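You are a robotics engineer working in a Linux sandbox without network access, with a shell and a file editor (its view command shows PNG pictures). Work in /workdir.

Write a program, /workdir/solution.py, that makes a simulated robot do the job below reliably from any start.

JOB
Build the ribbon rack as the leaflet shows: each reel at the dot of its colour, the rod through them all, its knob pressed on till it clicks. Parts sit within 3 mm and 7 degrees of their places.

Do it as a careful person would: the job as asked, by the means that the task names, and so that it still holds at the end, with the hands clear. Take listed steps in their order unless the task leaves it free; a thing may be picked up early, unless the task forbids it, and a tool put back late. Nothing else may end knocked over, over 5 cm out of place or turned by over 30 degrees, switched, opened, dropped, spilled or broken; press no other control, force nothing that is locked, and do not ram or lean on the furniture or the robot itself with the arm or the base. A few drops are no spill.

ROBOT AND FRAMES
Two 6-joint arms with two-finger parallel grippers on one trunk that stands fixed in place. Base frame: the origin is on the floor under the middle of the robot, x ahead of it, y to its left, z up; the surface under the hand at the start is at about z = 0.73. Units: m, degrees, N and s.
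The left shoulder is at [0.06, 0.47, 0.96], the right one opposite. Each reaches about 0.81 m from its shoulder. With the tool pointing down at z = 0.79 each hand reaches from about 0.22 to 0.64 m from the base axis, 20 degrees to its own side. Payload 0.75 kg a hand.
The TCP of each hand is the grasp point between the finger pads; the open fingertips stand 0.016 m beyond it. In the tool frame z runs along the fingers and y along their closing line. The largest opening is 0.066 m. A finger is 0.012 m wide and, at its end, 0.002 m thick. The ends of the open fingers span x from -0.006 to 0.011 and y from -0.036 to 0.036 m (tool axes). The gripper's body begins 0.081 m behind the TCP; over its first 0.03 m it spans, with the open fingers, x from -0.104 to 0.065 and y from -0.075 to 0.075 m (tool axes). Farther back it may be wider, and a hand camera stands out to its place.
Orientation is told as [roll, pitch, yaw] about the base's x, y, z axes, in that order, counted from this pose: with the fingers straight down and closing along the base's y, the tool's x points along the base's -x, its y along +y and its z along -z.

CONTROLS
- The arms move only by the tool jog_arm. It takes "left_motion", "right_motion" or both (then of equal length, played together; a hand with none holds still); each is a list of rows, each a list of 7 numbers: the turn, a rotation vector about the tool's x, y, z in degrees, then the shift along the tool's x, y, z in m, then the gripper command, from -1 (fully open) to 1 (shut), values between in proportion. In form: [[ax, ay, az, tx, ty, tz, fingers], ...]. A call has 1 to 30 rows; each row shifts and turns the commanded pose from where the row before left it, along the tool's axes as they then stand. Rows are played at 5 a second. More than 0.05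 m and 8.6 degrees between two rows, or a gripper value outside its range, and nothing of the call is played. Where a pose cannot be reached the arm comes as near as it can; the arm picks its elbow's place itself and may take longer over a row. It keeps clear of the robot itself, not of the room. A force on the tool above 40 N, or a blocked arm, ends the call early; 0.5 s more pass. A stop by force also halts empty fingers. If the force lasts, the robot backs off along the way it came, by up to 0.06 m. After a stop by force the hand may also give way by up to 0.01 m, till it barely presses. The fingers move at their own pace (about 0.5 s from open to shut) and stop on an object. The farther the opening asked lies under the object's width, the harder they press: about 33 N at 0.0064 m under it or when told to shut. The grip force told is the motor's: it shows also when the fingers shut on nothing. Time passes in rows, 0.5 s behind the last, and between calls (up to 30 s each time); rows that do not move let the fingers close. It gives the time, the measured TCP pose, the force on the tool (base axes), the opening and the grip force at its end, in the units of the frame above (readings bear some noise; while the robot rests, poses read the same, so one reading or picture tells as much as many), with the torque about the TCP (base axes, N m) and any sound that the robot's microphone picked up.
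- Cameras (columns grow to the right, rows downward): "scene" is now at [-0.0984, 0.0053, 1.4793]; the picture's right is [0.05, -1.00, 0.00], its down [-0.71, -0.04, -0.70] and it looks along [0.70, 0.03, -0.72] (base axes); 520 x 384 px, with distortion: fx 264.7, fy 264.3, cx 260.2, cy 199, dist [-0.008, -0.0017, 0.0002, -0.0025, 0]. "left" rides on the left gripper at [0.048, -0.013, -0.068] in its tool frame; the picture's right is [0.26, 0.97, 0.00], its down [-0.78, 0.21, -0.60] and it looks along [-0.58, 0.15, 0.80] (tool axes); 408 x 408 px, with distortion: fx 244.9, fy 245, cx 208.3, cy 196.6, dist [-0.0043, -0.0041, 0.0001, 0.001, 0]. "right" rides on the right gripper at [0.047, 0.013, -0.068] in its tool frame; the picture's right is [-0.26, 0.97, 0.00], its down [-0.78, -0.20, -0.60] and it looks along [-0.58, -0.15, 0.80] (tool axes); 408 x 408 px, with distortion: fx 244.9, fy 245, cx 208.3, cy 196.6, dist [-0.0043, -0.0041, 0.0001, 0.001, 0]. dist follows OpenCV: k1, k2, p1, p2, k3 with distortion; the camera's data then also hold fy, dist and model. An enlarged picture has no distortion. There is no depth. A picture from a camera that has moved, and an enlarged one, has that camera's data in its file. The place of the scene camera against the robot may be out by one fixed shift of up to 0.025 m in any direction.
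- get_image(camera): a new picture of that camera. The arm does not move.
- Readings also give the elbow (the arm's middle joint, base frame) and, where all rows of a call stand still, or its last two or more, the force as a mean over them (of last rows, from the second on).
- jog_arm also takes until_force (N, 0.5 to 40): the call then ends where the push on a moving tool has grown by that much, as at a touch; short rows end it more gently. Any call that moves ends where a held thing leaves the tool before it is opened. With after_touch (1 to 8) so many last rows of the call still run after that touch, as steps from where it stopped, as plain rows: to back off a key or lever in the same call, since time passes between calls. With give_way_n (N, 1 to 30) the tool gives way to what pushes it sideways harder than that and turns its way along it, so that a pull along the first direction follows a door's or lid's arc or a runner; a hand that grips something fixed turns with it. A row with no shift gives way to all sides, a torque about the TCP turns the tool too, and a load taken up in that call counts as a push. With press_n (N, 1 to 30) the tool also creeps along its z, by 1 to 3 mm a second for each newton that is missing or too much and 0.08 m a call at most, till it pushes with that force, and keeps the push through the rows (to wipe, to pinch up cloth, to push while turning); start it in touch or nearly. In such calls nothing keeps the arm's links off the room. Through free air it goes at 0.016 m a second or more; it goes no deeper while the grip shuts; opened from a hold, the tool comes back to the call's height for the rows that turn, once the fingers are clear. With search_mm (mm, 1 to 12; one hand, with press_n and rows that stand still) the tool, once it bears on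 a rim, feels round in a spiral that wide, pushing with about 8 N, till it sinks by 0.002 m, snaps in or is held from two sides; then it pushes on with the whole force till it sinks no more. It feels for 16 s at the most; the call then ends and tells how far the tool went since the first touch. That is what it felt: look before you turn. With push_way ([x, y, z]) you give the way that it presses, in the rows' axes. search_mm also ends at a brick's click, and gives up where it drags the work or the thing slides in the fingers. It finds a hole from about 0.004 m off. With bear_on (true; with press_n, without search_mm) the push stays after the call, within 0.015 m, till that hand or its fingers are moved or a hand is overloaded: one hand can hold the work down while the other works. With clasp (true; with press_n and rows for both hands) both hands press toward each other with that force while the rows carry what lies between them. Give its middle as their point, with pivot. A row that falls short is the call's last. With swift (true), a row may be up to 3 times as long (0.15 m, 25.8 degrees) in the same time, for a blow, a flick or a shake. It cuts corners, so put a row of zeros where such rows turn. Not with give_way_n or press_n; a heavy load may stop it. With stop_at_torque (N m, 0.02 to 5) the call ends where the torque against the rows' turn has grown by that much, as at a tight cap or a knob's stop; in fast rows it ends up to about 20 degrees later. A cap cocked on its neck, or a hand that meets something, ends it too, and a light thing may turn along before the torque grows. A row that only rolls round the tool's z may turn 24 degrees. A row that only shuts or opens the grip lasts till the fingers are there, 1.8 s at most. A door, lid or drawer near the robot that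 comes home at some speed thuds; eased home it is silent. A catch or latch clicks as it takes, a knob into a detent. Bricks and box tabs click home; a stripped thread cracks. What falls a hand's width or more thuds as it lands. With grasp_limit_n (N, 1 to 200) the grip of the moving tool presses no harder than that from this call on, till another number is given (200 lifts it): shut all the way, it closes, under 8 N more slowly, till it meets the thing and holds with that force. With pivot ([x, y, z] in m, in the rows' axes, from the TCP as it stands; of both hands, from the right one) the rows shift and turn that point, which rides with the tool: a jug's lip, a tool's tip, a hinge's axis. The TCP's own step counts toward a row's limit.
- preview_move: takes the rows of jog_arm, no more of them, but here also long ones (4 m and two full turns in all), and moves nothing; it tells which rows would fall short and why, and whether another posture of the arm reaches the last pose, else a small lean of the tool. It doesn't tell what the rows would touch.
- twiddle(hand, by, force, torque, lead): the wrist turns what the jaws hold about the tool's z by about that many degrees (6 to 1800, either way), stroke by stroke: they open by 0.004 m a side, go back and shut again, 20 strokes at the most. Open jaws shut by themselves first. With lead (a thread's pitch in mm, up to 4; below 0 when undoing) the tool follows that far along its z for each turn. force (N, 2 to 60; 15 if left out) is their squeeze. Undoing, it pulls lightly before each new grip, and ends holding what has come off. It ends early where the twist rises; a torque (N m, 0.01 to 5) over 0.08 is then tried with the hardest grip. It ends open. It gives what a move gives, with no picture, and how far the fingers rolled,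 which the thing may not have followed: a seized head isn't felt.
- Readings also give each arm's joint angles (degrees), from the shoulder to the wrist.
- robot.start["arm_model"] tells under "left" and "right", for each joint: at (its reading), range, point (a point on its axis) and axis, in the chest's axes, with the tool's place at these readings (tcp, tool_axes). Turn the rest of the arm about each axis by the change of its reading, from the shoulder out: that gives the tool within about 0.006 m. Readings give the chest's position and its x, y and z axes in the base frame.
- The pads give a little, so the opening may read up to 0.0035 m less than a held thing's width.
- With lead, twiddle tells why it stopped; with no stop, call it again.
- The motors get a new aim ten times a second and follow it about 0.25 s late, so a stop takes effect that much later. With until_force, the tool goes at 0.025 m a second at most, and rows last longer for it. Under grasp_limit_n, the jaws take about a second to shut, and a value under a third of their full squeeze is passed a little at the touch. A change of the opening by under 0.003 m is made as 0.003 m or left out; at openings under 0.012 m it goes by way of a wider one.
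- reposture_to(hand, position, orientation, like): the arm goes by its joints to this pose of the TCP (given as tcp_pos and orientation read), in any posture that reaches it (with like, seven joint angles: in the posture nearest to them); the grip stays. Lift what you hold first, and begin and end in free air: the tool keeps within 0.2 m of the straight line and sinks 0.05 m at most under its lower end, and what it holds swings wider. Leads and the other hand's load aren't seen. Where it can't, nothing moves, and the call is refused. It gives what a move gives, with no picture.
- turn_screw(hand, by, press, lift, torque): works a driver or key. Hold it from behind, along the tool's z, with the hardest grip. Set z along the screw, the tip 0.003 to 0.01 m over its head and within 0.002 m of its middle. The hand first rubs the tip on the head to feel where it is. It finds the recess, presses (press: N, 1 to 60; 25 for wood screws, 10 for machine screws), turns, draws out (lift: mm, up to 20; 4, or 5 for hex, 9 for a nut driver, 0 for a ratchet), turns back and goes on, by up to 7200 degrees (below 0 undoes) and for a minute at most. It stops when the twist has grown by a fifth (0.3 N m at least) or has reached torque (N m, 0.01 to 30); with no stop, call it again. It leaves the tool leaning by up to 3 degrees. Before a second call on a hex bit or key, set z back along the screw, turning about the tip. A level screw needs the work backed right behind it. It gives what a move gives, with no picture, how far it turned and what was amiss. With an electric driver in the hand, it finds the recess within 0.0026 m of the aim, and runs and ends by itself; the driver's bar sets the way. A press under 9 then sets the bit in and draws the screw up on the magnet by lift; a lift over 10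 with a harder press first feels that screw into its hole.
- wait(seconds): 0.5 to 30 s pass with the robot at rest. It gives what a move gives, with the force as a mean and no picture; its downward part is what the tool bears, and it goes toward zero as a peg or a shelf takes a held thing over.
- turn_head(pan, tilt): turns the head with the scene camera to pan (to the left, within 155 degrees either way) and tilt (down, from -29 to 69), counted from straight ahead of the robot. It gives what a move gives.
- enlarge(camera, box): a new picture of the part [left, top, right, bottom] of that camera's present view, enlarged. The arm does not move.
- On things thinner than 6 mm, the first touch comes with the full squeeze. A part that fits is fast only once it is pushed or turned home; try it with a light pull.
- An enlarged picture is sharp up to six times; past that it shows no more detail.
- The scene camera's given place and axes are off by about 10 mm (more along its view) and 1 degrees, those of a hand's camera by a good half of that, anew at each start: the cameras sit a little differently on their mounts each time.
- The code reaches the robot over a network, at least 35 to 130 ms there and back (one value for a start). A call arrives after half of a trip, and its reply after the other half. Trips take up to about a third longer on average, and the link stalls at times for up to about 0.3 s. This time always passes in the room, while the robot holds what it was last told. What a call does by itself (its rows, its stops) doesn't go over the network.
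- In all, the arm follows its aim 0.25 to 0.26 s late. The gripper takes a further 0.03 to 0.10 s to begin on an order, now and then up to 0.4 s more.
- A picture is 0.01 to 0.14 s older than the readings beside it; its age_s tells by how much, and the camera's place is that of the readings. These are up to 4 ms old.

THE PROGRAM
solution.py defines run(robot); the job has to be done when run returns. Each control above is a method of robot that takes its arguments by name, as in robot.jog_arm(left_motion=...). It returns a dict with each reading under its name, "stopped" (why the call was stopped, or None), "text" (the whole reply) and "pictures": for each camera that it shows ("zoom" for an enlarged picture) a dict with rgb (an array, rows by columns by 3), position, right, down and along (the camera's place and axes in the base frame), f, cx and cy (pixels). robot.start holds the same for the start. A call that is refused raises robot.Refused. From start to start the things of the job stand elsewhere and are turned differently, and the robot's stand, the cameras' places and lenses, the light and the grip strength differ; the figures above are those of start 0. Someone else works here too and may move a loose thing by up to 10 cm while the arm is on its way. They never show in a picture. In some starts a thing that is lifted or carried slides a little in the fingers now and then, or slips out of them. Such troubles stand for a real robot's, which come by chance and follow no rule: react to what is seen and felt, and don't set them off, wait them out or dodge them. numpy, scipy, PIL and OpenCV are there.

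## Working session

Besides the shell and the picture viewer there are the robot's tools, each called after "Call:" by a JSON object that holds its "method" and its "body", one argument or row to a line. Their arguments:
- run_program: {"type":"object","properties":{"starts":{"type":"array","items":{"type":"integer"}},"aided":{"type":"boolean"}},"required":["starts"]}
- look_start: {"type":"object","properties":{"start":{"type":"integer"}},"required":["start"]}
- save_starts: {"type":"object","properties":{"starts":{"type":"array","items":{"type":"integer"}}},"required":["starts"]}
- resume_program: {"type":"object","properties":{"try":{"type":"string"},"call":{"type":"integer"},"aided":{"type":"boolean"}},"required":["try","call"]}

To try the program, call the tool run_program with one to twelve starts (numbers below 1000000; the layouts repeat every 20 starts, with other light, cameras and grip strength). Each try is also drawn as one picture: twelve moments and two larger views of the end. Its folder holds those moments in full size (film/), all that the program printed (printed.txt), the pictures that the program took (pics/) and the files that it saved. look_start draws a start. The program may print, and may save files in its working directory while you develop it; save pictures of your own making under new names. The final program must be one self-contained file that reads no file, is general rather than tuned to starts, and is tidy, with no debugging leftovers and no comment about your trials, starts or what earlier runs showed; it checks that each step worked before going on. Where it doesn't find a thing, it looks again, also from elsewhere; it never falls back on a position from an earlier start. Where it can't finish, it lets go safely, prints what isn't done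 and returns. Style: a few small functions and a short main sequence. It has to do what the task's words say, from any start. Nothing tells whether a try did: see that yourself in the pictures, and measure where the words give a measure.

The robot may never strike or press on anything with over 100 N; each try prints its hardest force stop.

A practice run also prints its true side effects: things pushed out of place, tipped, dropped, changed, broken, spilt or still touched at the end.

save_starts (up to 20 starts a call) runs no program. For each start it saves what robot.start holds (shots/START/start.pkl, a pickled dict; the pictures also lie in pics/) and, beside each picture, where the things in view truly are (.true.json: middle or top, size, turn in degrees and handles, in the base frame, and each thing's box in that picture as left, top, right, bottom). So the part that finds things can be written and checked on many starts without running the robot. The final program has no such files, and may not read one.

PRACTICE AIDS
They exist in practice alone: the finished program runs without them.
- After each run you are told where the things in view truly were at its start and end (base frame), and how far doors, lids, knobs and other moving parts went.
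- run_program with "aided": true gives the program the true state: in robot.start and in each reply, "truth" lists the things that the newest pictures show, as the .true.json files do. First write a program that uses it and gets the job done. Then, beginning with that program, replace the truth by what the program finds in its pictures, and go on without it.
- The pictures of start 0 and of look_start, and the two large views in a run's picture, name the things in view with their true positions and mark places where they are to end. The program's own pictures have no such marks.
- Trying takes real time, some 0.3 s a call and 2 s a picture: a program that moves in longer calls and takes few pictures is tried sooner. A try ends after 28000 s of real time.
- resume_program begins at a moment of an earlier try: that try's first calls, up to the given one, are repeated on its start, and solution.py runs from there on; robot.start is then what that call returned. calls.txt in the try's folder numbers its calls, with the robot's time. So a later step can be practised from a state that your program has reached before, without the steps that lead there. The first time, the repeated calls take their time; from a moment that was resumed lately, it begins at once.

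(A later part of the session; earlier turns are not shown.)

```bash
cd /workdir && cat src/a_head.py src/b_shapes.py src/c_kit.py
```

```text
"""Builds the ribbon rack: ends, dividers, reels, rod, knob and rails, in the leaflet's order.

The arms' own readings are too coarse for the fits, so every grasp and placement is steered by
eye: 3-D models of the mat, the parts and the fingers are fitted to the edges in the pictures.
Lengths are in millimetres and angles in degrees, except where the robot's controls are called.
"""
from collections import namedtuple
from functools import cache

import cv2
import numpy as np
from scipy.optimize import linear_sum_assignment
from scipy.spatial import ConvexHull
from scipy.spatial.transform import Rotation

X, Y, Z = np.eye(3)


class Stuck(Exception):
    """A step could not be done."""


class Missing(Exception):
    """A thing is not where it was thought to be."""

    def __init__(self, thing):
        super().__init__(thing.name)
        self.thing = thing


# ---------------------------------------------------------------- poses

def pose(at=(0, 0, 0), turn=(0, 0, 0)):
    """A 4 x 4 pose from a position and a rotation vector."""
    T = np.eye(4)
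    T[:3, :3] = cv2.Rodrigues(np.radians(np.array(turn, float)))[0]
    T[:3, 3] = at
    return T


def turned(axis, angle):
    return pose(turn=np.asarray(axis) * angle)


def raised(T, height):
    return pose(height * Z) @ T


def backed(T, way):
    return T @ pose(-way * Z)


def inverse(T):
    out = np.eye(4)
    out[:3, :3] = T[:3, :3].T
    out[:3, 3] = -T[:3, :3].T @ T[:3, 3]
    return out


def carry(T, points):
    return np.asarray(points, float) @ T[:3, :3].T + T[:3, 3]


def twist(T):
    """Position and rotation vector of a pose, as six numbers."""
    return np.r_[T[:3, 3], Rotation.from_matrix(T[:3, :3]).as_rotvec(degrees=True)]


def poses_from(steps):
    """Poses from rows of six numbers: position and rotation vector."""
    poses = np.tile(np.eye(4), (len(steps), 1, 1))
    poses[:, :3, :3] = Rotation.from_rotvec(steps[:, 3:], degrees=True).as_matrix()
    poses[:, :3, 3] = steps[:, :3]
    return poses


def variations(*ranges):
    """Poses for all combinations of six ranges, each given as (half its width, its step) or 0."""
    axes = [np.arange(-r[0], r[0] + 1e-6, r[1]) if r else [0.0] for r in ranges]
    return poses_from(np.stack(np.meshgrid(*axes), -1).reshape(-1, 6))


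def between(A, B, share):
    step = twist(inverse(A) @ B) * share
    return A @ pose(step[:3], step[3:])


def apart(A, B):
    """The distance and the angle between two poses."""
    step = twist(inverse(A) @ B)
    return np.linalg.norm(step[:3]), np.linalg.norm(step[3:])


def unit(v):
    return v / np.maximum(np.linalg.norm(v, axis=-1, keepdims=True), 1e-9)


# ---------------------------------------------------------------- shapes

PAINTS = {
    'unknown': (128, 128, 128), 'mat': (72, 88, 122), 'wood': (225, 178, 120), 'slot': (85, 60, 35),
    'white': (220, 210, 200), 'brown': (135, 82, 55), 'steel': (205, 200, 200), 'black': (42, 38, 38),
    'hole': (128, 128, 128), 'dot': (128, 128, 128), 'red': (205, 52, 48), 'pink': (235, 145, 185),
    'yellow': (230, 180, 50), 'green': (55, 140, 80), 'blue': (45, 85, 175), 'purple': (125, 68, 165),
}
PAINT_NAMES = list(PAINTS)
PAINT_RGB = np.array(list(PAINTS.values()), float)
UNKNOWN, MAT, WOOD, BROWN, HOLE, DOT = map(PAINT_NAMES.index, ('unknown', 'mat', 'wood', 'brown', 'hole', 'dot'))


class Solid:
    """A convex piece of one colour, with points along its edges."""

    def __init__(self, corners, paint, spacing=1.5):
        corners = np.array(corners, float)
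        hull = ConvexHull(corners)
        self.paint = PAINT_NAMES.index(paint)
        self.corners = corners[hull.vertices]
        self.planes = hull.equations[np.unique(hull.equations.round(4) + 0.0, axis=0, return_index=True)[1]]
        self.middle = (corners.min(0) + corners.max(0)) / 2
        self.radius = np.linalg.norm(corners - self.middle, axis=1).max()
        edges = []
        for i, face in enumerate(hull.simplices):
            for k, j in enumerate(hull.neighbors[i]):
                first, second = hull.equations[i, :3], hull.equations[j, :3]
                if j < i or first @ second > 0.9999:
                    continue
                a, b = corners[np.delete(face, k)]
                length = np.linalg.norm(b - a)
                if length > 0.5:
                    n = int(np.ceil(length / spacing))
                    points = a + np.outer((np.arange(n) + 0.5) / n, b - a)
                    edges.append(np.c_[points, np.tile(np.r_[(b - a) / length, first, second], (n, 1))])
        self.edges = np.vstack(edges)
        self.cloud = np.vstack([self.corners, self.edges[:, :3]])
        self.cloud = self.cloud[np.unique(np.floor(self.cloud / 4), axis=0, return_index=True)[1]]

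    def hit(self, eye, rays):
        """Distances along the rays to the solid, and the faces that they meet."""
        slope = rays @ self.planes[:, :3].T
        with np.errstate(divide='ignore', invalid='ignore'):
            t = -(self.planes[:, :3] @ eye + self.planes[:, 3]) / slope
        entries = np.where(slope < 0, t, -np.inf)
        face = entries.argmax(1)
        near = entries[np.arange(len(rays)), face]
        far = np.where(slope >= 0, t, np.inf).min(1)
        return np.where((near < far) & (near > 0), near, np.inf), face


def box(xs, ys, zs, paint, spacing=1.5):
    return Solid([(x, y, z) for x in xs for y in ys for z in zs], paint, spacing)


def prism(outline, ys, paint):
    """An outline in x and z, drawn out along y."""
    return Solid([(x, y, z) for x, z in outline for y in ys], paint)


def lathe(profile, paint, axis='y', at=(0, 0, 0), sides=32):
    """A round piece from (place along the axis, radius) pairs."""
    a = (np.arange(sides) + 0.5) * 2 * np.pi / sides
    grow = 2 / (1 + np.cos(np.pi / sides))
    points = np.vstack([np.c_[r * grow * np.cos(a), np.full(sides, s), r * grow * np.sin(a)] for s, r in profile])
    return Solid((points if axis == 'y' else points[:, [0, 2, 1]]) + at, paint)


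class Body:
    """A rigid thing that rides on its parent."""

    def __init__(self, name, solids=(), parent=None, local=None):
        self.name, self.parent = name, parent
        self.local = np.eye(4) if local is None else local
        self.shape(solids)

    def shape(self, solids):
        self.solids = list(solids)
        drawn = [s.edges for s in self.solids if s.paint != UNKNOWN]
        self.edges = np.vstack(drawn) if drawn else np.zeros((0, 12))
        self.middles = np.array([s.middle for s in self.solids]).reshape(-1, 3)
        self.radii = np.array([s.radius for s in self.solids])

    @property
    def world(self):
        return self.local if self.parent is None else self.parent.world @ self.local

    def within(self, other):
        return inverse(other.world) @ self.world

    def ride_on(self, parent):
        self.local, self.parent = self.within(parent), parent

    def rides_on(self, other):
        return self is other or (self.parent is not None and self.parent.rides_on(other))


def cast(bodies, frame, rays):
    """Distance, paint, face normal and body number of what rays from a frame's origin meet."""
    rays = unit(rays)
    depth, normal = np.full(len(rays), np.inf), np.zeros((len(rays), 3))
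    paint, owner = np.full(len(rays), UNKNOWN), np.full(len(rays), -1)
    for number, body in enumerate(bodies):
        T = inverse(body.world) @ frame
        eye, local = T[:3, 3], rays @ T[:3, :3].T
        offsets = body.middles - eye
        grazing = (offsets ** 2).sum(1) - body.radii ** 2
        near = offsets @ local.T > np.where(grazing > 0, np.sqrt(np.abs(grazing)), -np.inf)[:, None]
        for solid, mask in zip(body.solids, near):
            which = np.flatnonzero(mask)
            if len(which):
                t, face = solid.hit(eye, local[which])
                closer = t < depth[which]
                which = which[closer]
                depth[which], paint[which], owner[which] = t[closer], solid.paint, number
                normal[which] = solid.planes[face[closer], :3] @ T[:3, :3]
    return depth, paint, normal, owner


class Bulk:
    """Bodies frozen in one frame, to measure how near they come to others."""

    def __init__(self, bodies, frame=np.eye(4)):
        placed = [(inverse(frame) @ body.world, solid) for body in bodies for solid in body.solids]
        self.planes = [solid.planes @ inverse(T) for T, solid in placed]
        self.middles = np.array([carry(T, solid.middle) for T, solid in placed])
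        self.radii = np.array([solid.radius for _, solid in placed])
        self.corners = np.vstack([carry(T, solid.corners[::len(solid.corners) // 24 + 1]) for T, solid in placed])
        self.cloud = np.vstack([carry(T, solid.cloud) for T, solid in placed])

    def distance(self, points, most):
        squares = (points ** 2).sum(1) - 2 * self.middles @ points.T + (self.middles ** 2).sum(1)[:, None]
        near = squares < (self.radii[:, None] + most) ** 2
        for k in np.flatnonzero(near.any(1)):
            most = min(most, (points[near[k]] @ self.planes[k][:, :3].T + self.planes[k][:, 3]).max(1).min())
        return most

    def gap(self, T, other, most=12):
        """The distance to the other bulk when this one's frame is at T, up to `most`."""
        return self.distance(carry(inverse(T), other.cloud), other.distance(carry(T, self.corners), most))


# ---------------------------------------------------------------- the kit

MAT_HEIGHT = 739.0
SLOT_PITCH, SLOT_FLOOR, BASE_TOP, AXLE = 34.0, 20.0, 32.0, 60.0
ROD_TIP, ROD_NECK, ROD_BUTT = 122.0, -104.0, -122.0
COLOURS = ('red', 'pink', 'yellow', 'blue', 'purple', 'green')


def plate_shape(paint):
    outline = [(-22, 0), (22, 0), (22, 48), (16, 54), (-16, 54), (-22, 48)]
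    return [prism(outline, (-3, 3), paint), lathe([(-3.05, 4.9), (3.05, 4.9)], 'hole', at=(0, 0, 40), sides=20)]


def end_shape():
    pins = [lathe([(24, 2.5), (33, 2.5), (36, 1.2)], 'steel', 'z', (x, 0, 0), 12) for x in (-50, 50)]
    return plate_shape('brown') + [box((-58, 58), (-3, 3), (12.6, 24), 'brown')] + pins


def reel_shape(colour):
    flanges = [lathe([(y * 12, 28), (y * 10.4, 28)], 'white') for y in (-1, 1)]
    rings = [lathe([(-12 - out, r), (12 + out, r)], paint)
             for out, r, paint in ((0.04, 21.9, colour), (0.08, 14, 'white'), (0.12, 8, 'hole'))]
    return flanges + [lathe([(-10.4, 26.7), (10.4, 26.7)], colour)] + rings


def rod_shape():
    return [lathe([(ROD_NECK, 3.7), (ROD_TIP - 6, 3.7), (ROD_TIP, 1.4)], 'steel', sides=16),
            lathe([(ROD_BUTT, 8.5), (ROD_BUTT + 3, 11), (ROD_NECK - 2, 11), (ROD_NECK, 9)], 'brown', sides=24)]


def knob_shape():
    return [lathe([(-11, 10), (-10, 11), (8, 11), (11, 8)], 'red', sides=24), lathe([(-11.05, 4), (0, 4)], 'hole', sides=16)]


def rail_shape():
    holes = [lathe([(-4.05, 3.5), (4.05, 3.5)], 'hole', 'z', (0, y, 0), 16) for y in (-102, 102)]
    return [box((-6, 6), (-114, 114), (-4, 4), 'brown')] + holes


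def base_shape(dots=('dot',) * 6):
    solids = [box((-62, 62), (-125, 125), (2, BASE_TOP), 'wood')]
    solids += [box((-22.3, 22.3), slot_y(k) + np.array([-3.3, 3.3]), (31.9, 32.05), 'slot') for k in range(7)]
    for k, paint in enumerate(dots):
        y = slot_y(k + 0.5)
        solids.append(lathe([(31.9, 6.5), (32.05, 6.5)], paint, 'z', (-34, y, 0), 20))
        solids += [prism([(s * 9.5, 32), (s * 24, 32), (s * 24, 39.3), (s * 20.8, 39.3)], (y - 11, y + 11), 'wood')
                   for s in (-1, 1)]
    return solids


def slot_y(k):
    return (k - 3) * SLOT_PITCH


def mat_body():
    """The mat with its grid and the holders; the origin is in the middle of its top."""
    solids = [box((-164.7, 164.7), (-439.7, 439.7), zs, paint, 3) for zs, paint in (((-0.8, 0), 'mat'), ((-9, -0.8), 'wood'))]
    solids += [box((63.2, 127.2), (-411.8, -179.8), (0, 10), 'wood'), box((-101.8, -37.8), (-359.9, -229.9), (0, 10), 'wood')]
    solids += [box((-62, -38), (y - 7, y + 7), (0, 18), 'unknown') for y in (-76, 70)]
    solids += [box((x - 11, x + 11), (y - 6, y + 6), (0, 12), 'unknown') for x in (-97.7, -141.9) for y in (-60, 60)]
    solids += [box((x - 22, x + 22), (y - 12, y + 12), (0, 7), 'unknown') for x, y in REEL_STANDS]
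    solids.append(box((-138, -110), (201, 221), (0, 5), 'unknown'))
    mat = Body('mat', solids, local=pose((400, 0, MAT_HEIGHT)))
    grid = [(x, y, 0, *Y, *Z, *Z) for x in range(-150, 151, 50) for y in range(-424, 425, 3)]
    grid += [(x, y, 0, *X, *Z, *Z) for y in range(-425, 426, 50) for x in range(-149, 150, 3)]
    mat.edges = np.vstack([mat.edges, grid])
    return mat


REEL_STANDS = [(x, y) for x in (-40.5, 84.5) for y in (230.3, 305.3, 380.3)]


FINGERS_DOWN = np.diag([-1.0, 1.0, -1.0, 1.0])
Grip = namedtuple('Grip', 'pose across opening cost')


def post(at, heading, tilt):
    """A hand's pose with the fingers tilted from straight down toward the heading."""
    return pose(at) @ turned(Z, heading) @ turned(Y, -tilt) @ FINGERS_DOWN


def grip(point, depth, heading, tilt, widths, cost, roll=np.eye(4)):
    """The fingertips `depth` beyond a point of a part; at heading 0 they close along the part's y."""
    return Grip(pose(point) @ roll @ post((0, 0, 0), heading, tilt) @ pose((-2.8, 0, depth - 16)), *widths, cost)


# For each kind of part: the grips to fit it with, and further ones to pick it up however it has fallen.
PLATE_GRIPS = [grip((0, 0, 30), 0, 0, t, (6, 20), ((t - 35) / 25) ** 2) for t in (0, 10, 20, 28, 35, 42, 50, 57)]
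PLATE_SPARE = [grip((0, 0, 32), 0, 0, t, (6, 20), 1) for t in (-70, -45, -20, 70)]
PLATE_SPARE += [grip((0, 0, 27), 0, 0, t, (6, 20), 2) for t in (-135, -100, 100, 135, 180)]
PLATE_SPARE += [grip((0, 0, z), 1.6 - 4.4 * np.cos(np.radians(t)), 90, s * t, (44, 56), 1) for z in (41, 33)
                for s in (-1, 1) for t in (38, 45, 52, 60, 68, 78, 90)]
REEL_GRIPS = [grip((0, 0, 0), 8, 90, t, (54, 66), ((t - 10) / 40) ** 2) for t in range(-40, 41, 8)]
REEL_SPARE = [grip((0, 0, 0), 4, 90, s * t, (54, 66), 1) for s in (-1, 1) for t in (48, 56, 64, 72, 80, 90)]
REEL_SPARE += [grip((0, 0, 20), 6, 0, 0, (24, 36), 1)]
ROD_GRIPS = [grip((0, -115, 0), 7, 90, t, (22, 32), ((t - 25) / 20) ** 2) for t in (5, 12, 18, 25, 32, 40)]
ROD_SPARE = [grip((0, y, 0), 2, 90, t, (7, 18), 1) for y in (-85, -30, 30) for t in (-25, 0, 25)]
BACKING_GRIPS = [grip((0, -116, 0), 5, 90, t, (22, 32), ((t - 60) / 20) ** 2) for t in (30, 40, 50, 60)]
KNOB_GRIPS = [grip((0, 1, 0), 3, -90, t, (22, 32), ((t - 45) / 20) ** 2) for t in (15, 25, 35, 40, 45, 55, 65)]
KNOB_SPARE = [grip((0, 0, 0), 3, -90, t, (22, 32), 1) for t in (-90, -70, -55, -45, -30, -15, 0, 78, 90)]
RAIL_GRIPS = [grip((0, y, 0), 3 - t / 20, 90, t, (12, 18), (y / 90) ** 2 + (t / 40) ** 2 + lean / 5, turned(Y, lean))
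              for y in (0, -40, -78, -105) for t in (0, 15, 25, 35, 42) for lean in (0, 8)]
RAIL_SPARE = [grip((0, y, 0), 3, 90, t, (8, 18), 1, turned(Y, 90)) for y in (0, -40, -78) for t in (-20, 0, 20)]


class Part(Body):
    """A piece of the kit, with the ways to hold it and the turns that leave it looking the same."""

    def __init__(self, name, solids, mat, at, grips=(), spare=(), spins=1, reversible=True):
        super().__init__(name, solids, mat, pose(at))
        self.grips, self.spare, self.home = list(grips), list(spare), self.local
        self.turns = np.array([turned(Y, 360 * k / spins) @ turned(Z, 180 * n)
                               for k in range(spins) for n in range(1 + reversible)])

    def miss(self, place):
        """How far the part is from a place, as shift and turn, taken in the nearest of its like poses."""
        misses = self.within(place) @ self.turns
        return twist(misses[np.trace(misses, axis1=1, axis2=2).argmax()])


class Kit:
    """Every thing of the job, first where the mat's holders would have it."""

    def __init__(self):
        self.mat = mat = mat_body()
        leaflet = prism([(200, -9), (330, -9), (330, 260), (290, 260)], (-290, 290), 'unknown')
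        self.table = Body('table', [box((-185, 200), (-470, 460), (-40, -9), 'wood', 500), leaflet], mat)
        self.base = Part('base', base_shape(), mat, (70, 0, 0), reversible=False)
        self.ends = [Part('end', end_shape(), mat, (-69.8, y, 0), PLATE_GRIPS, PLATE_SPARE) for y in (-249.9, -339.9)]
        self.dividers = [Part('divider', plate_shape('white'), mat, (95.2, -199.8 - 48 * k, 0), PLATE_GRIPS, PLATE_SPARE)
                         for k in range(5)]
        self.reels = [Part('reel', reel_shape('dot'), mat, (x, y, 28), REEL_GRIPS, REEL_SPARE, 48) for x, y in REEL_STANDS]
        self.rod = Part('rod', rod_shape(), mat, (-50.4, -0.5, 16), ROD_GRIPS, ROD_SPARE, 36, False)
        self.knob = Part('knob', knob_shape(), mat, (-124, 211.4, 11), KNOB_GRIPS, KNOB_SPARE, 36, False)
        self.rails = [Part('rail', rail_shape(), mat, (x, 0, 11), RAIL_GRIPS, RAIL_SPARE, 2) for x in (-97.7, -141.9)]
        self.parts = self.ends + self.dividers + self.reels + [self.rod, self.knob] + self.rails
        self.things = [mat, self.base] + self.parts

    def on_base(self, x, y, z):
        return Body('place', (), self.base, pose((x, y, z)))


def finger_shape(side):
    """One finger, with its tip's inner face at y = 0."""
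    corners = [(x, y, 16) for x in (-2.1, 7.8) for y in (-0.1, 1.7)]
    corners += [(19, 5.8, -45.6), (19.9, 29.5, -46.1), (-23.3, 5.8, -42.6), (-23.3, 29.5, -42.6)]
    return [Solid(np.array(corners) * (1, side, 1), 'black', 1.0),
            lathe([(side * 7, 13), (side * 34, 13)], 'unknown', at=(17, 0, -49), sides=10),
            box((-25, 22), (side * 7, side * 40), (-81, -42), 'unknown')]


def palm_shape():
    """The gripper's body, its bracket, the camera and the wrist, in the tool's frame."""
    return [box((-30, 35), (-75, 75), (-150, -81), 'unknown'), box((-106, -30), (-26, 26), (-150, -81), 'unknown'),
            box((35, 66), (-30, 30), (-105, -60), 'unknown'), box((-35, 35), (-35, 35), (-235, -150), 'unknown')]
```

```bash
cd /workdir && cat src/d_vision.py src/e_arm.py
```

```text
# ---------------------------------------------------------------- fitting the shapes to pictures

class View:
    """One picture, freed of distortion, and the camera body that took it."""

    def __init__(self, picture, camera):
        self.camera = camera
        self.f, self.centre = picture['f'], np.array([picture['cx'], picture['cy']])
        rgb = np.ascontiguousarray(picture['rgb'])
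        if 'dist' in picture:
            lens = np.array([[self.f, 0, self.centre[0]], [0, picture['fy'], self.centre[1]], [0, 0, 1]])
            ideal = lens.copy()
            ideal[1, 1] = self.f
            maps = cv2.initUndistortRectifyMap(lens, np.array(picture['dist'], float), None, ideal,
                                               rgb.shape[1::-1], cv2.CV_32FC1)
            rgb = cv2.remap(rgb, *maps, cv2.INTER_CUBIC, borderMode=cv2.BORDER_REPLICATE)
        self.rgb = rgb.astype(np.float32)
        self.size = np.array(rgb.shape[1::-1])

    def project(self, points):
        """Pixels of points given in the camera's frame."""
        return self.f * points[..., :2] / np.maximum(points[..., 2:], 1e-3) + self.centre

    def inside(self, pixels, margin=2):
        return ((pixels > margin) & (pixels < self.size - 1 - margin)).all(-1)

    def colours(self, pixels):
        flat = pixels.reshape(len(pixels), -1, 2).astype(np.float32)
        found = cv2.remap(self.rgb, flat[..., 0], flat[..., 1], cv2.INTER_LINEAR, borderMode=cv2.BORDER_REPLICATE)
        return found.reshape(pixels.shape[:-1] + (3,))

    def cast(self, bodies, pixels):
        return cast(bodies, self.camera.world, np.c_[(pixels - self.centre) / self.f, np.ones(len(pixels))])


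class Camera(Body):
    """One of the robot's cameras; `carrier` is the pose that the readings give for what it rides on."""

    def __init__(self, robot, name, parent=None, carrier=np.eye(4)):
        picture = robot.get_image(camera=name)['pictures'][name]
        axes = Rotation.from_matrix(np.c_[picture['right'], picture['down'], picture['along']])
        given = pose(np.array(picture['position']) * 1000, axes.as_rotvec(degrees=True))
        super().__init__(name, (), parent, inverse(carrier) @ given)
        self.robot, self.first = robot, View(picture, self)

    def view(self):
        return View(self.robot.get_image(camera=self.name)['pictures'][self.name], self)

    def close_view(self, point, width):
        """An enlarged picture of about this width round a point of the world."""
        point = carry(inverse(self.world), point)
        size = int(np.clip(width * self.first.f / np.linalg.norm(point), 70, 380))
        left, top = (int(c) for c in np.clip(self.first.project(point) - size / 2, 0, self.first.size - size))
        reply = self.robot.enlarge(camera=self.name, box=[left, top, left + size, top + size])
        return View(reply['pictures']['zoom'], self)


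class Marks:
    """The points on the model's edges that a view should show, and where the picture has them."""

    def __init__(self, view, bodies, wanted, gap=4):
        self.view, self.bodies = view, bodies
        rows = np.vstack([self.candidates(n, body, gap) for n, body in enumerate(bodies) if body in wanted])
        owner, point, pixel, across, distance, line = (rows[:, 0].astype(int), rows[:, 1:4], rows[:, 4:6],
                                                      rows[:, 6:8], rows[:, 8], rows[:, 9] > 0)
        probes = pixel + across * np.array([0, -0.5, 0.5, -2.2, 2.2])[:, None, None]
        depth, paint, normal, _ = (a.reshape((5, len(rows)) + a.shape[1:])
                                   for a in view.cast(bodies, probes.reshape(-1, 2)))
        seen = (depth[:3].max(0) > distance - 0.6) & (depth[0] > distance - 0.6)
        steady = (paint[1] == paint[3]) & (paint[2] == paint[4]) & (paint[1:3] != UNKNOWN).all(0)
        crease = (paint[1] == paint[2]) & ((normal[1] * normal[2]).sum(1) < 0.8)
        shows = np.where(line, (paint == MAT).all(0), (paint[1] != paint[2]) | crease)
        keep = seen & steady & shows
        self.owner, self.point, self.across, self.line = owner[keep], point[keep], across[keep], line[keep]
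        self.sides = paint[1:3, keep]
        self.plain = ~self.line & (crease[keep] | np.isin(self.sides, (HOLE, DOT)).any(0))

    def candidates(self, number, body, gap):
        T = body.within(self.view.camera)
        sight = inverse(T)[:3, 3] - body.edges[:, :3]
        first, second = body.edges[:, 6:9], body.edges[:, 9:12]
        faces = (first * sight).sum(1) > 0, (second * sight).sum(1) > 0
        bend = (first * second).sum(1)
        edges = body.edges[(faces[0] != faces[1]) | (faces[0] & faces[1] & ((bend < 0.8) | (bend > 0.9999)))]
        at = carry(T, edges[:, :3])
        pixel = self.view.project(at)
        along = self.view.project(at + edges[:, 3:6] @ T[:3, :3].T * 0.1) - pixel
        across = unit(along[:, ::-1] * (1, -1))
        long_enough = np.linalg.norm(along, axis=1) * at[:, 2] / self.view.f > 0.025
        rows = np.c_[np.full(len(at), number), edges[:, :3], pixel, across, np.linalg.norm(at, axis=1),
                     (edges[:, 6:9] * edges[:, 9:12]).sum(1) > 0.9999]
        rows = rows[self.view.inside(pixel, 4) & (at[:, 2] > 15) & long_enough]
        cell = np.floor(rows[:, 4:6] / (gap * (1 + rows[:, 9:10]))) @ (1, 4096)
        return rows[np.unique(cell * 64 + np.floor(np.abs(rows[:, 6]) * 3), return_index=True)[1]]

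    def in_camera(self):
        frames = np.array([body.within(self.view.camera) for body in self.bodies])[self.owner]
        return np.einsum('nij,nj->ni', frames[:, :3, :3], self.point) + frames[:, :3, 3]

    def way(self):
        """The change of colour expected across each edge; brightness counts little, since shade alters it."""
        expected = np.log(PAINT_RGB[self.sides[1]] + 25) - np.log(PAINT_RGB[self.sides[0]] + 25)
        return unit(expected - 0.75 * expected.mean(1, keepdims=True))

    def search(self, reach):
        """Looks up to `reach` pixels to both sides of each point for an edge of the expected colours."""
        pixel = self.view.project(self.in_camera())
        steps = np.arange(-2 * reach - 6, 2 * reach + 7) / 2
        line = pixel[:, None] + steps[:, None] * self.across[:, None]
        along = self.across[:, None, ::-1] * (1, -1)
        rgb = sum(self.view.colours(line + k * along) for k in (-1.2, 0, 1.2)) / 3
        log = np.log(rgb + 25)
        before, after = (log[:, 1:-11] + log[:, 3:-9]) / 2, (log[:, 9:-3] + log[:, 11:-1]) / 2
        way, change = self.way(), after - before
        score = np.einsum('nsc,nc->ns', change, way)
        score -= 0.5 * np.linalg.norm(hue(change) - hue(way)[:, None] * score[..., None], axis=2)
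        slope = np.abs(np.einsum('nsc,nc->ns', rgb[:, 7:-5] - rgb[:, 5:-7], unit(
            change[np.arange(len(score)), score.argmax(1)])))
        plain_slope = np.linalg.norm(rgb[:, 7:-5] - rgb[:, 5:-7], axis=2)
        browner = np.where(self.sides[1] == BROWN, 1, -1)[:, None] * (change @ (0.5, -1, 0.5))
        alike = np.isin(self.sides, (WOOD, BROWN)).all(0) & ~self.plain
        score = np.where(alike[:, None], 1.5 * browner + 0.25 * np.abs(change.mean(2)), score)
        ridge = (log[:, 6:-6] - np.maximum(before, after)).mean(2) * 6
        score = np.where(self.plain[:, None], np.linalg.norm(log[:, 8:-4] - log[:, 4:-8], axis=2) * 0.6, score)
        score = np.where(self.line[:, None], ridge, score)
        slope = np.where(self.plain[:, None], plain_slope, slope)
        slope = np.where(self.line[:, None], (2 * log[:, 6:-6] - before - after).mean(2), slope)
        steps = steps[6:-6]
        rows = np.arange(len(score))
        best = (score * (1 - 0.3 * (steps / reach) ** 2)).argmax(1)
        strength = score[rows, best]
        close = np.abs(np.arange(len(steps)) - best[:, None]) <= 3
        peak = np.where(close, slope, -np.inf).argmax(1)
        inner = np.clip(peak, 1, len(steps) - 2)
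        a, b, c = (slope[rows, inner + k] for k in (-1, 0, 1))
        shift = steps[inner] + 0.5 * np.clip((a - c) / np.minimum(2 * (a - 2 * b + c), -1e-6), -1, 1)
        self.found = pixel + shift[:, None] * self.across
        self.weight = np.clip((strength - 0.06) / 0.15, 0, 1) * (peak == inner)
        self.weight *= np.where(self.plain, 0.4 * (reach <= 4), 1) * self.view.inside(self.found)

    def misses(self):
        return ((self.view.project(self.in_camera()) - self.found) * self.across).sum(1)

    def slopes(self, free):
        """How each miss changes as each free body shifts and turns in its own frame."""
        at = self.in_camera()
        pull = np.c_[self.across, -(self.across * at[:, :2]).sum(1) / at[:, 2]] * self.view.f / at[:, 2:]
        blocks = []
        for body in free:
            T = body.within(self.view.camera)
            sign = np.array([b.rides_on(body) for b in self.bodies])[self.owner] * 1.0
            sign -= self.view.camera.rides_on(body)
            blocks.append(sign[:, None] * np.c_[pull @ T[:3, :3],
                                                np.radians(np.cross(at - T[:3, 3], pull) @ T[:3, :3])])
        return np.hstack(blocks)


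def sweep(view, bodies, wanted, body, locals_, width):
    """Puts the body at the one of these local poses where the picture's contrasts fit best; returns the score."""
    marks = Marks(view, bodies, wanted, max(5, width))
    use = ~marks.plain & ~marks.line
    if use.sum() < 8:
        return 0.0
    use = np.flatnonzero(use)[::use.sum() // 400 + 1]
    at, across, way = marks.in_camera()[use], marks.across[use], marks.way()[use]
    T = body.parent.within(view.camera) if body.parent else inverse(view.camera.world)
    moves = T @ locals_ @ inverse(T @ body.local)
    if view.camera.rides_on(body):
        moves = np.linalg.inv(moves)
    log = cv2.GaussianBlur(np.log(view.rgb + 25), (0, 0), width * 0.6)
    scores = []
    for chunk in np.array_split(moves, len(moves) // 500 + 1):
        pixel = view.project(at @ chunk[:, :3, :3].transpose(0, 2, 1) + chunk[:, None, :3, 3])
        after, before = (cv2.remap(log, (pixel + s * width * across).astype(np.float32), None, cv2.INTER_LINEAR)
                         for s in (1, -1))
        scores.append((np.tanh(((after - before) * way).sum(2) / 0.35) * view.inside(pixel, width)).mean(1))
    scores = np.concatenate(scores)
    body.local = np.array(locals_[scores.argmax()])
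    return scores.max()


def hue(log):
    return log - log.mean(-1, keepdims=True)


class Fit:
    """Moves the free bodies, each within its given spread, till the model's edges lie on the pictures'."""

    def __init__(self, views, bodies, free, wanted=None, reaches=(12, 7, 4, 3)):
        self.free = list(free)
        start = [body.local.copy() for body in free]
        firmness = 1 / np.maximum(np.concatenate(list(free.values())), 1e-3) ** 2
        for reach in reaches:
            self.marks = [Marks(view, bodies, wanted or bodies, 6 if reach > 4 else 4) for view in views]
            self.marks = [m for m in self.marks if len(m.owner)]
            for m in self.marks:
                m.search(reach)
            for scale in np.array([0.6, 0.35, 0.2, 0.15]) * reach:
                matrix = np.diag(firmness)
                vector = firmness * np.concatenate([twist(inverse(s) @ b.local) for s, b in zip(start, free)])
                for m in self.marks:
                    miss, slopes = m.misses(), m.slopes(self.free)
                    weight = m.weight / (1 + (miss / scale) ** 2) ** 2 / max(1, scale) ** 2
                    matrix += slopes.T @ (slopes * weight[:, None])
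                    vector += slopes.T @ (miss * weight)
                for body, step in zip(free, -np.linalg.solve(matrix, vector).reshape(-1, 6)):
                    body.local = body.local @ pose(step[:3], step[3:])
        self.covariance = np.linalg.inv(matrix)

    def agreement(self, *bodies):
        """The share of these bodies' edge points that the pictures bear out, and their number."""
        good = total = 0
        for m in self.marks:
            mine = np.isin(m.owner, [n for n, b in enumerate(m.bodies) if b in bodies or not bodies]) & ~m.plain
            good += (mine & (m.weight > 0.3) & (np.abs(m.misses()) < 1.2)).sum()
            total += mine.sum()
        return good / max(total, 1), total

    def spread(self, body):
        k = 6 * self.free.index(body)
        return np.sqrt(np.diag(self.covariance)[k:k + 6])


# ---------------------------------------------------------------- the arms

UPPER_ARM, FOREARM, WRIST = np.array([60.0, 0, 300]), 300.0, 200.0
EASY_SPAN, FULL_OPENING = 585.0, 66.0
JOINT_LOW, JOINT_HIGH = np.array([-170, -98, 28, -168, 16, -168]), np.array([170, 66, 168, 168, 120, 168])
DEAD_BAND = np.array([0.28, 0.7, 0.4, 0.1, 0.1, 0.15])
STIFFNESS = np.array([1.42, 8.0, 6.5, 0.8, 1.6, 0.8])


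def links(side, q):
    """The frames of the six joints and of the tool; side is 1 for the left arm and -1 for the right."""
    frames = [pose((60, 470 * side, 960), (0, 0, -side * q[0]))]
    for at, axis, angle in (((0, 0, 0), Y, q[1]), (UPPER_ARM, Y, q[2]), (FOREARM * Z, -side * Z, q[3]),
                            ((0, 0, 0), Y, q[4]), ((0, 0, 0), -side * Z, q[5]), (WRIST * Z, Z, 0)):
        frames.append(frames[-1] @ pose(at, axis * angle))
    return frames


def joints_for(side, T):
    """Joint angles for one or many tool poses, and the distance from the shoulder to the wrist."""
    wrist = T[..., :3, 3] - WRIST * T[..., :3, 2] - (60, 470 * side, 960)
    upper, span = np.linalg.norm(UPPER_ARM), np.linalg.norm(wrist, axis=-1)
    bend = np.arccos(np.clip((span ** 2 - upper ** 2 - FOREARM ** 2) / (2 * upper * FOREARM), -1, 1))
    lean = np.arctan2(np.hypot(wrist[..., 0], wrist[..., 1]), wrist[..., 2])
    lean -= np.arctan2(FOREARM * np.sin(bend), upper + FOREARM * np.cos(bend))
    offset, swing = np.arctan2(UPPER_ARM[0], UPPER_ARM[2]), np.arctan2(wrist[..., 1], wrist[..., 0])
    R = Rotation.from_euler('yz', np.stack([lean + bend, swing], -1).reshape(-1, 2)).inv().as_matrix()
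    R = R.reshape(T.shape[:-2] + (3, 3)) @ T[..., :3, :3]
    roll, spin = np.arctan2(R[..., 1, 2], R[..., 0, 2]), np.arctan2(R[..., 2, 1], -R[..., 2, 0])
    pitch = np.arccos(np.clip(R[..., 2, 2], -1, 1))
    return np.degrees(np.stack([-side * swing, lean - offset, bend + offset, -side * roll, pitch, -side * spin], -1)), span


def jacobian(side, q):
    """Shift and turn of the tool, in its own frame, for a degree of each joint."""
    frames = links(side, q)
    back = inverse(frames[-1])
    columns = []
    for frame, axis in zip(frames, (-side * Z, Y, Y, -side * Z, Y, -side * Z)):
        local = back @ frame
        way = local[:3, :3] @ axis
        columns.append(np.r_[np.radians(np.cross(local[:3, 3], way)), way])
    return np.array(columns).T


def read_pose(reply, name):
    T = np.eye(4)
    T[:3, :3] = Rotation.from_euler('xyz', reply[name + '_orientation'], degrees=True).as_matrix()
    T[:3, 3] = np.array(reply[name + '_tcp_pos']) * 1000
    return T @ FINGERS_DOWN


def went_wrong(reply):
    return bool(reply['stopped']) or 'out of reach' in reply['text']


def jog(aims):
    """Plays rows of joint angles on one arm or both, and notices when a hand loses what it holds."""
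    first = next(iter(aims))
    reply = first.robot.jog_arm(**{arm.name + '_motion': arm.rows(rows) for arm, rows in aims.items()})
    for arm in first, first.mate:
        arm.take_reading(reply)
        if arm in aims:
            arm.aim = arm.q.copy() if went_wrong(reply) else np.array(aims[arm][-1])
    for arm in first, first.mate:
        if arm.held and arm.opening < 2.5:
            lost, arm.held = arm.held, None
            raise Missing(lost)
    return reply


class Arm:
    """One arm. `hand` is where the hand truly is, from the readings and what the pictures have taught."""

    def __init__(self, robot, name, side, reading):
        self.robot, self.name, self.side = robot, name, side
        self.hand = Body('hand', palm_shape())
        self.fingers = [Body('finger', finger_shape(s), self.hand) for s in (-1, 1)]
        self.bodies = [self.hand] + self.fingers
        self.grasp, self.held, self.mate = Body('grasp', (), self.hand), None, None
        self.camera = Camera(robot, name, self.hand, read_pose(reading, name))
        self.limbs = [Body('limb', [box((-35, reach), (-35, 35), (-30, 330), 'unknown', 30)]) for reach in (95, 40)]
        self.errors = np.zeros(10)
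        self.doubt = np.diag([1, 1, 1, 2, 2, 3, 20, 20, 3, 1.5]) ** 2
        self.rest, self.seen_at = np.zeros(6), np.eye(4)
        self.width = FULL_OPENING
        self.take_reading(reading)
        self.aim = self.q.copy()

    @property
    def stand(self):
        return pose(self.errors[6:9], self.errors[9] * Z)

    def joints(self, T):
        """The readings at which the hand would truly be at T."""
        return joints_for(self.side, inverse(self.stand) @ T)[0] - self.errors[:6]

    def tool(self, q):
        return self.stand @ links(self.side, q + self.errors[:6])[-1]

    def strain(self, T):
        """A cost for one or many hand poses that grows toward the joints' limits."""
        q = self.joints(T)
        room = np.minimum(q - JOINT_LOW, JOINT_HIGH - q)
        return np.where(room.min(-1) > 0, (3 * np.exp(-room / (10, 10, 14, 10, 12, 10))).sum(-1), np.inf)

    def within_reach(self, T):
        """The pose, drawn toward the shoulder if the arm would be nearly stretched there."""
        wrist = backed(T, WRIST)[:3, 3] - carry(self.stand, (60, 470 * self.side, 960))
        return pose(unit(wrist) * min(0, EASY_SPAN - np.linalg.norm(wrist))) @ T

    def take_reading(self, reply):
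        self.q = joints_for(self.side, read_pose(reply, self.name))[0]
        self.opening = reply[self.name + '_opening'] * 1000
        for finger, s in zip(self.fingers, (-1, 1)):
            finger.local = pose(s * self.opening / 2 * Y)
        self.reckon()

    def reckon(self):
        T = self.tool(self.q)
        distance, angle = apart(self.seen_at, T)
        rest = self.rest * np.exp(-(distance / 80) ** 2 - (angle / 25) ** 2)
        self.hand.local = T @ pose(rest[:3], rest[3:])
        for limb, frame in zip(self.limbs, links(self.side, self.q + self.errors[:6])[1:3]):
            limb.local = self.stand @ frame

    def error_terms(self):
        T = self.hand.local
        back = T[:3, :3].T
        stand = np.block([[back, (back @ np.radians(np.cross(Z, T[:3, 3])))[:, None]], [np.zeros((3, 3)), back[:, 2:]]])
        return np.c_[jacobian(self.side, self.q), stand]

    def spread(self):
        terms = self.error_terms()
        return np.sqrt(np.diag(terms @ self.doubt @ terms.T)) + (1.5, 1.5, 1.5, 0.5, 0.5, 0.5)

    def learn(self, covariance):
        """Takes the hand's pose, just fitted to a picture, into the model of the readings' errors."""
        terms = self.error_terms()
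        noise = 4 * covariance + np.diag([1, 1, 1, 0.08, 0.08, 0.08])
        gain = self.doubt @ terms.T @ np.linalg.inv(terms @ self.doubt @ terms.T + noise)
        self.errors += gain @ twist(inverse(self.tool(self.q)) @ self.hand.local)
        self.doubt -= gain @ terms @ self.doubt
        self.seen_at = self.tool(self.q)
        self.rest = twist(inverse(self.seen_at) @ self.hand.local)

    def rows(self, aims):
        poses = [links(self.side, q)[-1] for q in [self.aim, *aims]]
        steps = [twist(inverse(a) @ b) for a, b in zip(poses, poses[1:])]
        return [[*map(float, np.r_[s[3:], s[:3] / 1000]), 1 - 2 * float(self.width) / FULL_OPENING] for s in steps]

    def in_steps(self, aims):
        """The aims with more between them where a step is longer than a row may be."""
        out = [self.aim]
        for q in aims:
            before = out[-1]
            n = int(max(np.array(apart(links(self.side, before)[-1], links(self.side, q)[-1])) / (42, 7.5))) + 1
            out += [before + (q - before) * k / n for k in range(1, n + 1)]
        return out[1:]

    def play(self, aims):
        """Commands these joint angles, one row each; returns the reply."""
        aims = self.in_steps(aims)
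        for first in range(0, len(aims), 30):
            part = aims[first:first + 30]
            reply = jog({self: part})
            if went_wrong(reply):
                break
        return reply

    def lead(self, path):
        """The path with each joint commanded ahead by its dead band."""
        aims, lead = [], self.aim - self.q
        for before, q in zip([self.q, *path], path):
            lead = np.clip(np.clip(lead, -DEAD_BAND, DEAD_BAND) + 6 * (q - before), -DEAD_BAND, DEAD_BAND)
            aims.append(q + lead)
        return np.array(aims)

    def follow(self, path):
        """Moves through these joint angles in free air, and learns from where the joints come to rest."""
        start, aims = self.q, self.lead(path)
        reply = self.play(aims)
        if not went_wrong(reply):
            self.aim = self.aim - np.clip(path[-1] - self.q, -0.5, 0.5) * (np.abs(self.q - start) > 0.15) * 0.6
            self.aim = self.q + np.clip(self.aim - self.q, -3, 3)
        return reply

    def bend(self, force, point):
        """How far the joints must be commanded on to push with this force at this point."""
        back = inverse(self.hand.local)
        push, lever = back[:3, :3] @ force, carry(back, point)
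        J = jacobian(self.side, self.q)
        return (np.degrees(push @ J[:3]) + np.cross(lever, push) @ J[3:]) / 1000 / STIFFNESS

    def press(self, stations, point):
        """Goes through (pose, force, rows) stations, pushing at `point` with each station's force."""
        path, bends, here, bend = [], [], self.hand.local, np.zeros(6)
        for T, force, n in stations:
            after = self.bend(force, point)
            path += [between(here, T, k / n) for k in range(1, n + 1)]
            bends += [bend + (after - bend) * k / n for k in range(1, n + 1)]
            here, bend = T, after
        return self.play(self.lead(self.joints(np.array(path)) + self.q - self.joints(self.hand.local)) + bends)

    def settle(self, T, near=0.8, tries=6):
        """Steps to T till the readings agree with it; returns the distance left."""
        for _ in range(tries):
            if max(apart(self.hand.local, T)) < near:
                break
            self.glide(T, 6)
        return apart(self.hand.local, T)[0]

    def line(self, T, step):
        """Joint angles along the straight way to T, about `step` apart."""
        here = self.hand.local
        distance, angle = apart(here, T)
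        n = int(max(distance / step, angle / min(5, step / 2))) + 2
        return self.joints(np.array([between(here, T, k / n) for k in range(1, n + 1)])) + self.q - self.joints(here)

    def glide(self, T, step=10):
        return self.follow(self.line(T, step))

    def arc(self, start, end):
        """Joint angles along the joints' own way between two postures, easing in and out."""
        distance, angle = apart(self.tool(start), self.tool(end))
        n = int(max(distance / 22, angle / 5, np.abs(end - start).max() / 6)) + 2
        return start + np.outer(0.5 - 0.5 * np.cos(np.arange(1, n + 1) * np.pi / n), end - start)

    def set_fingers(self, width):
        self.width = width
        return self.play([self.aim] * 2)
```

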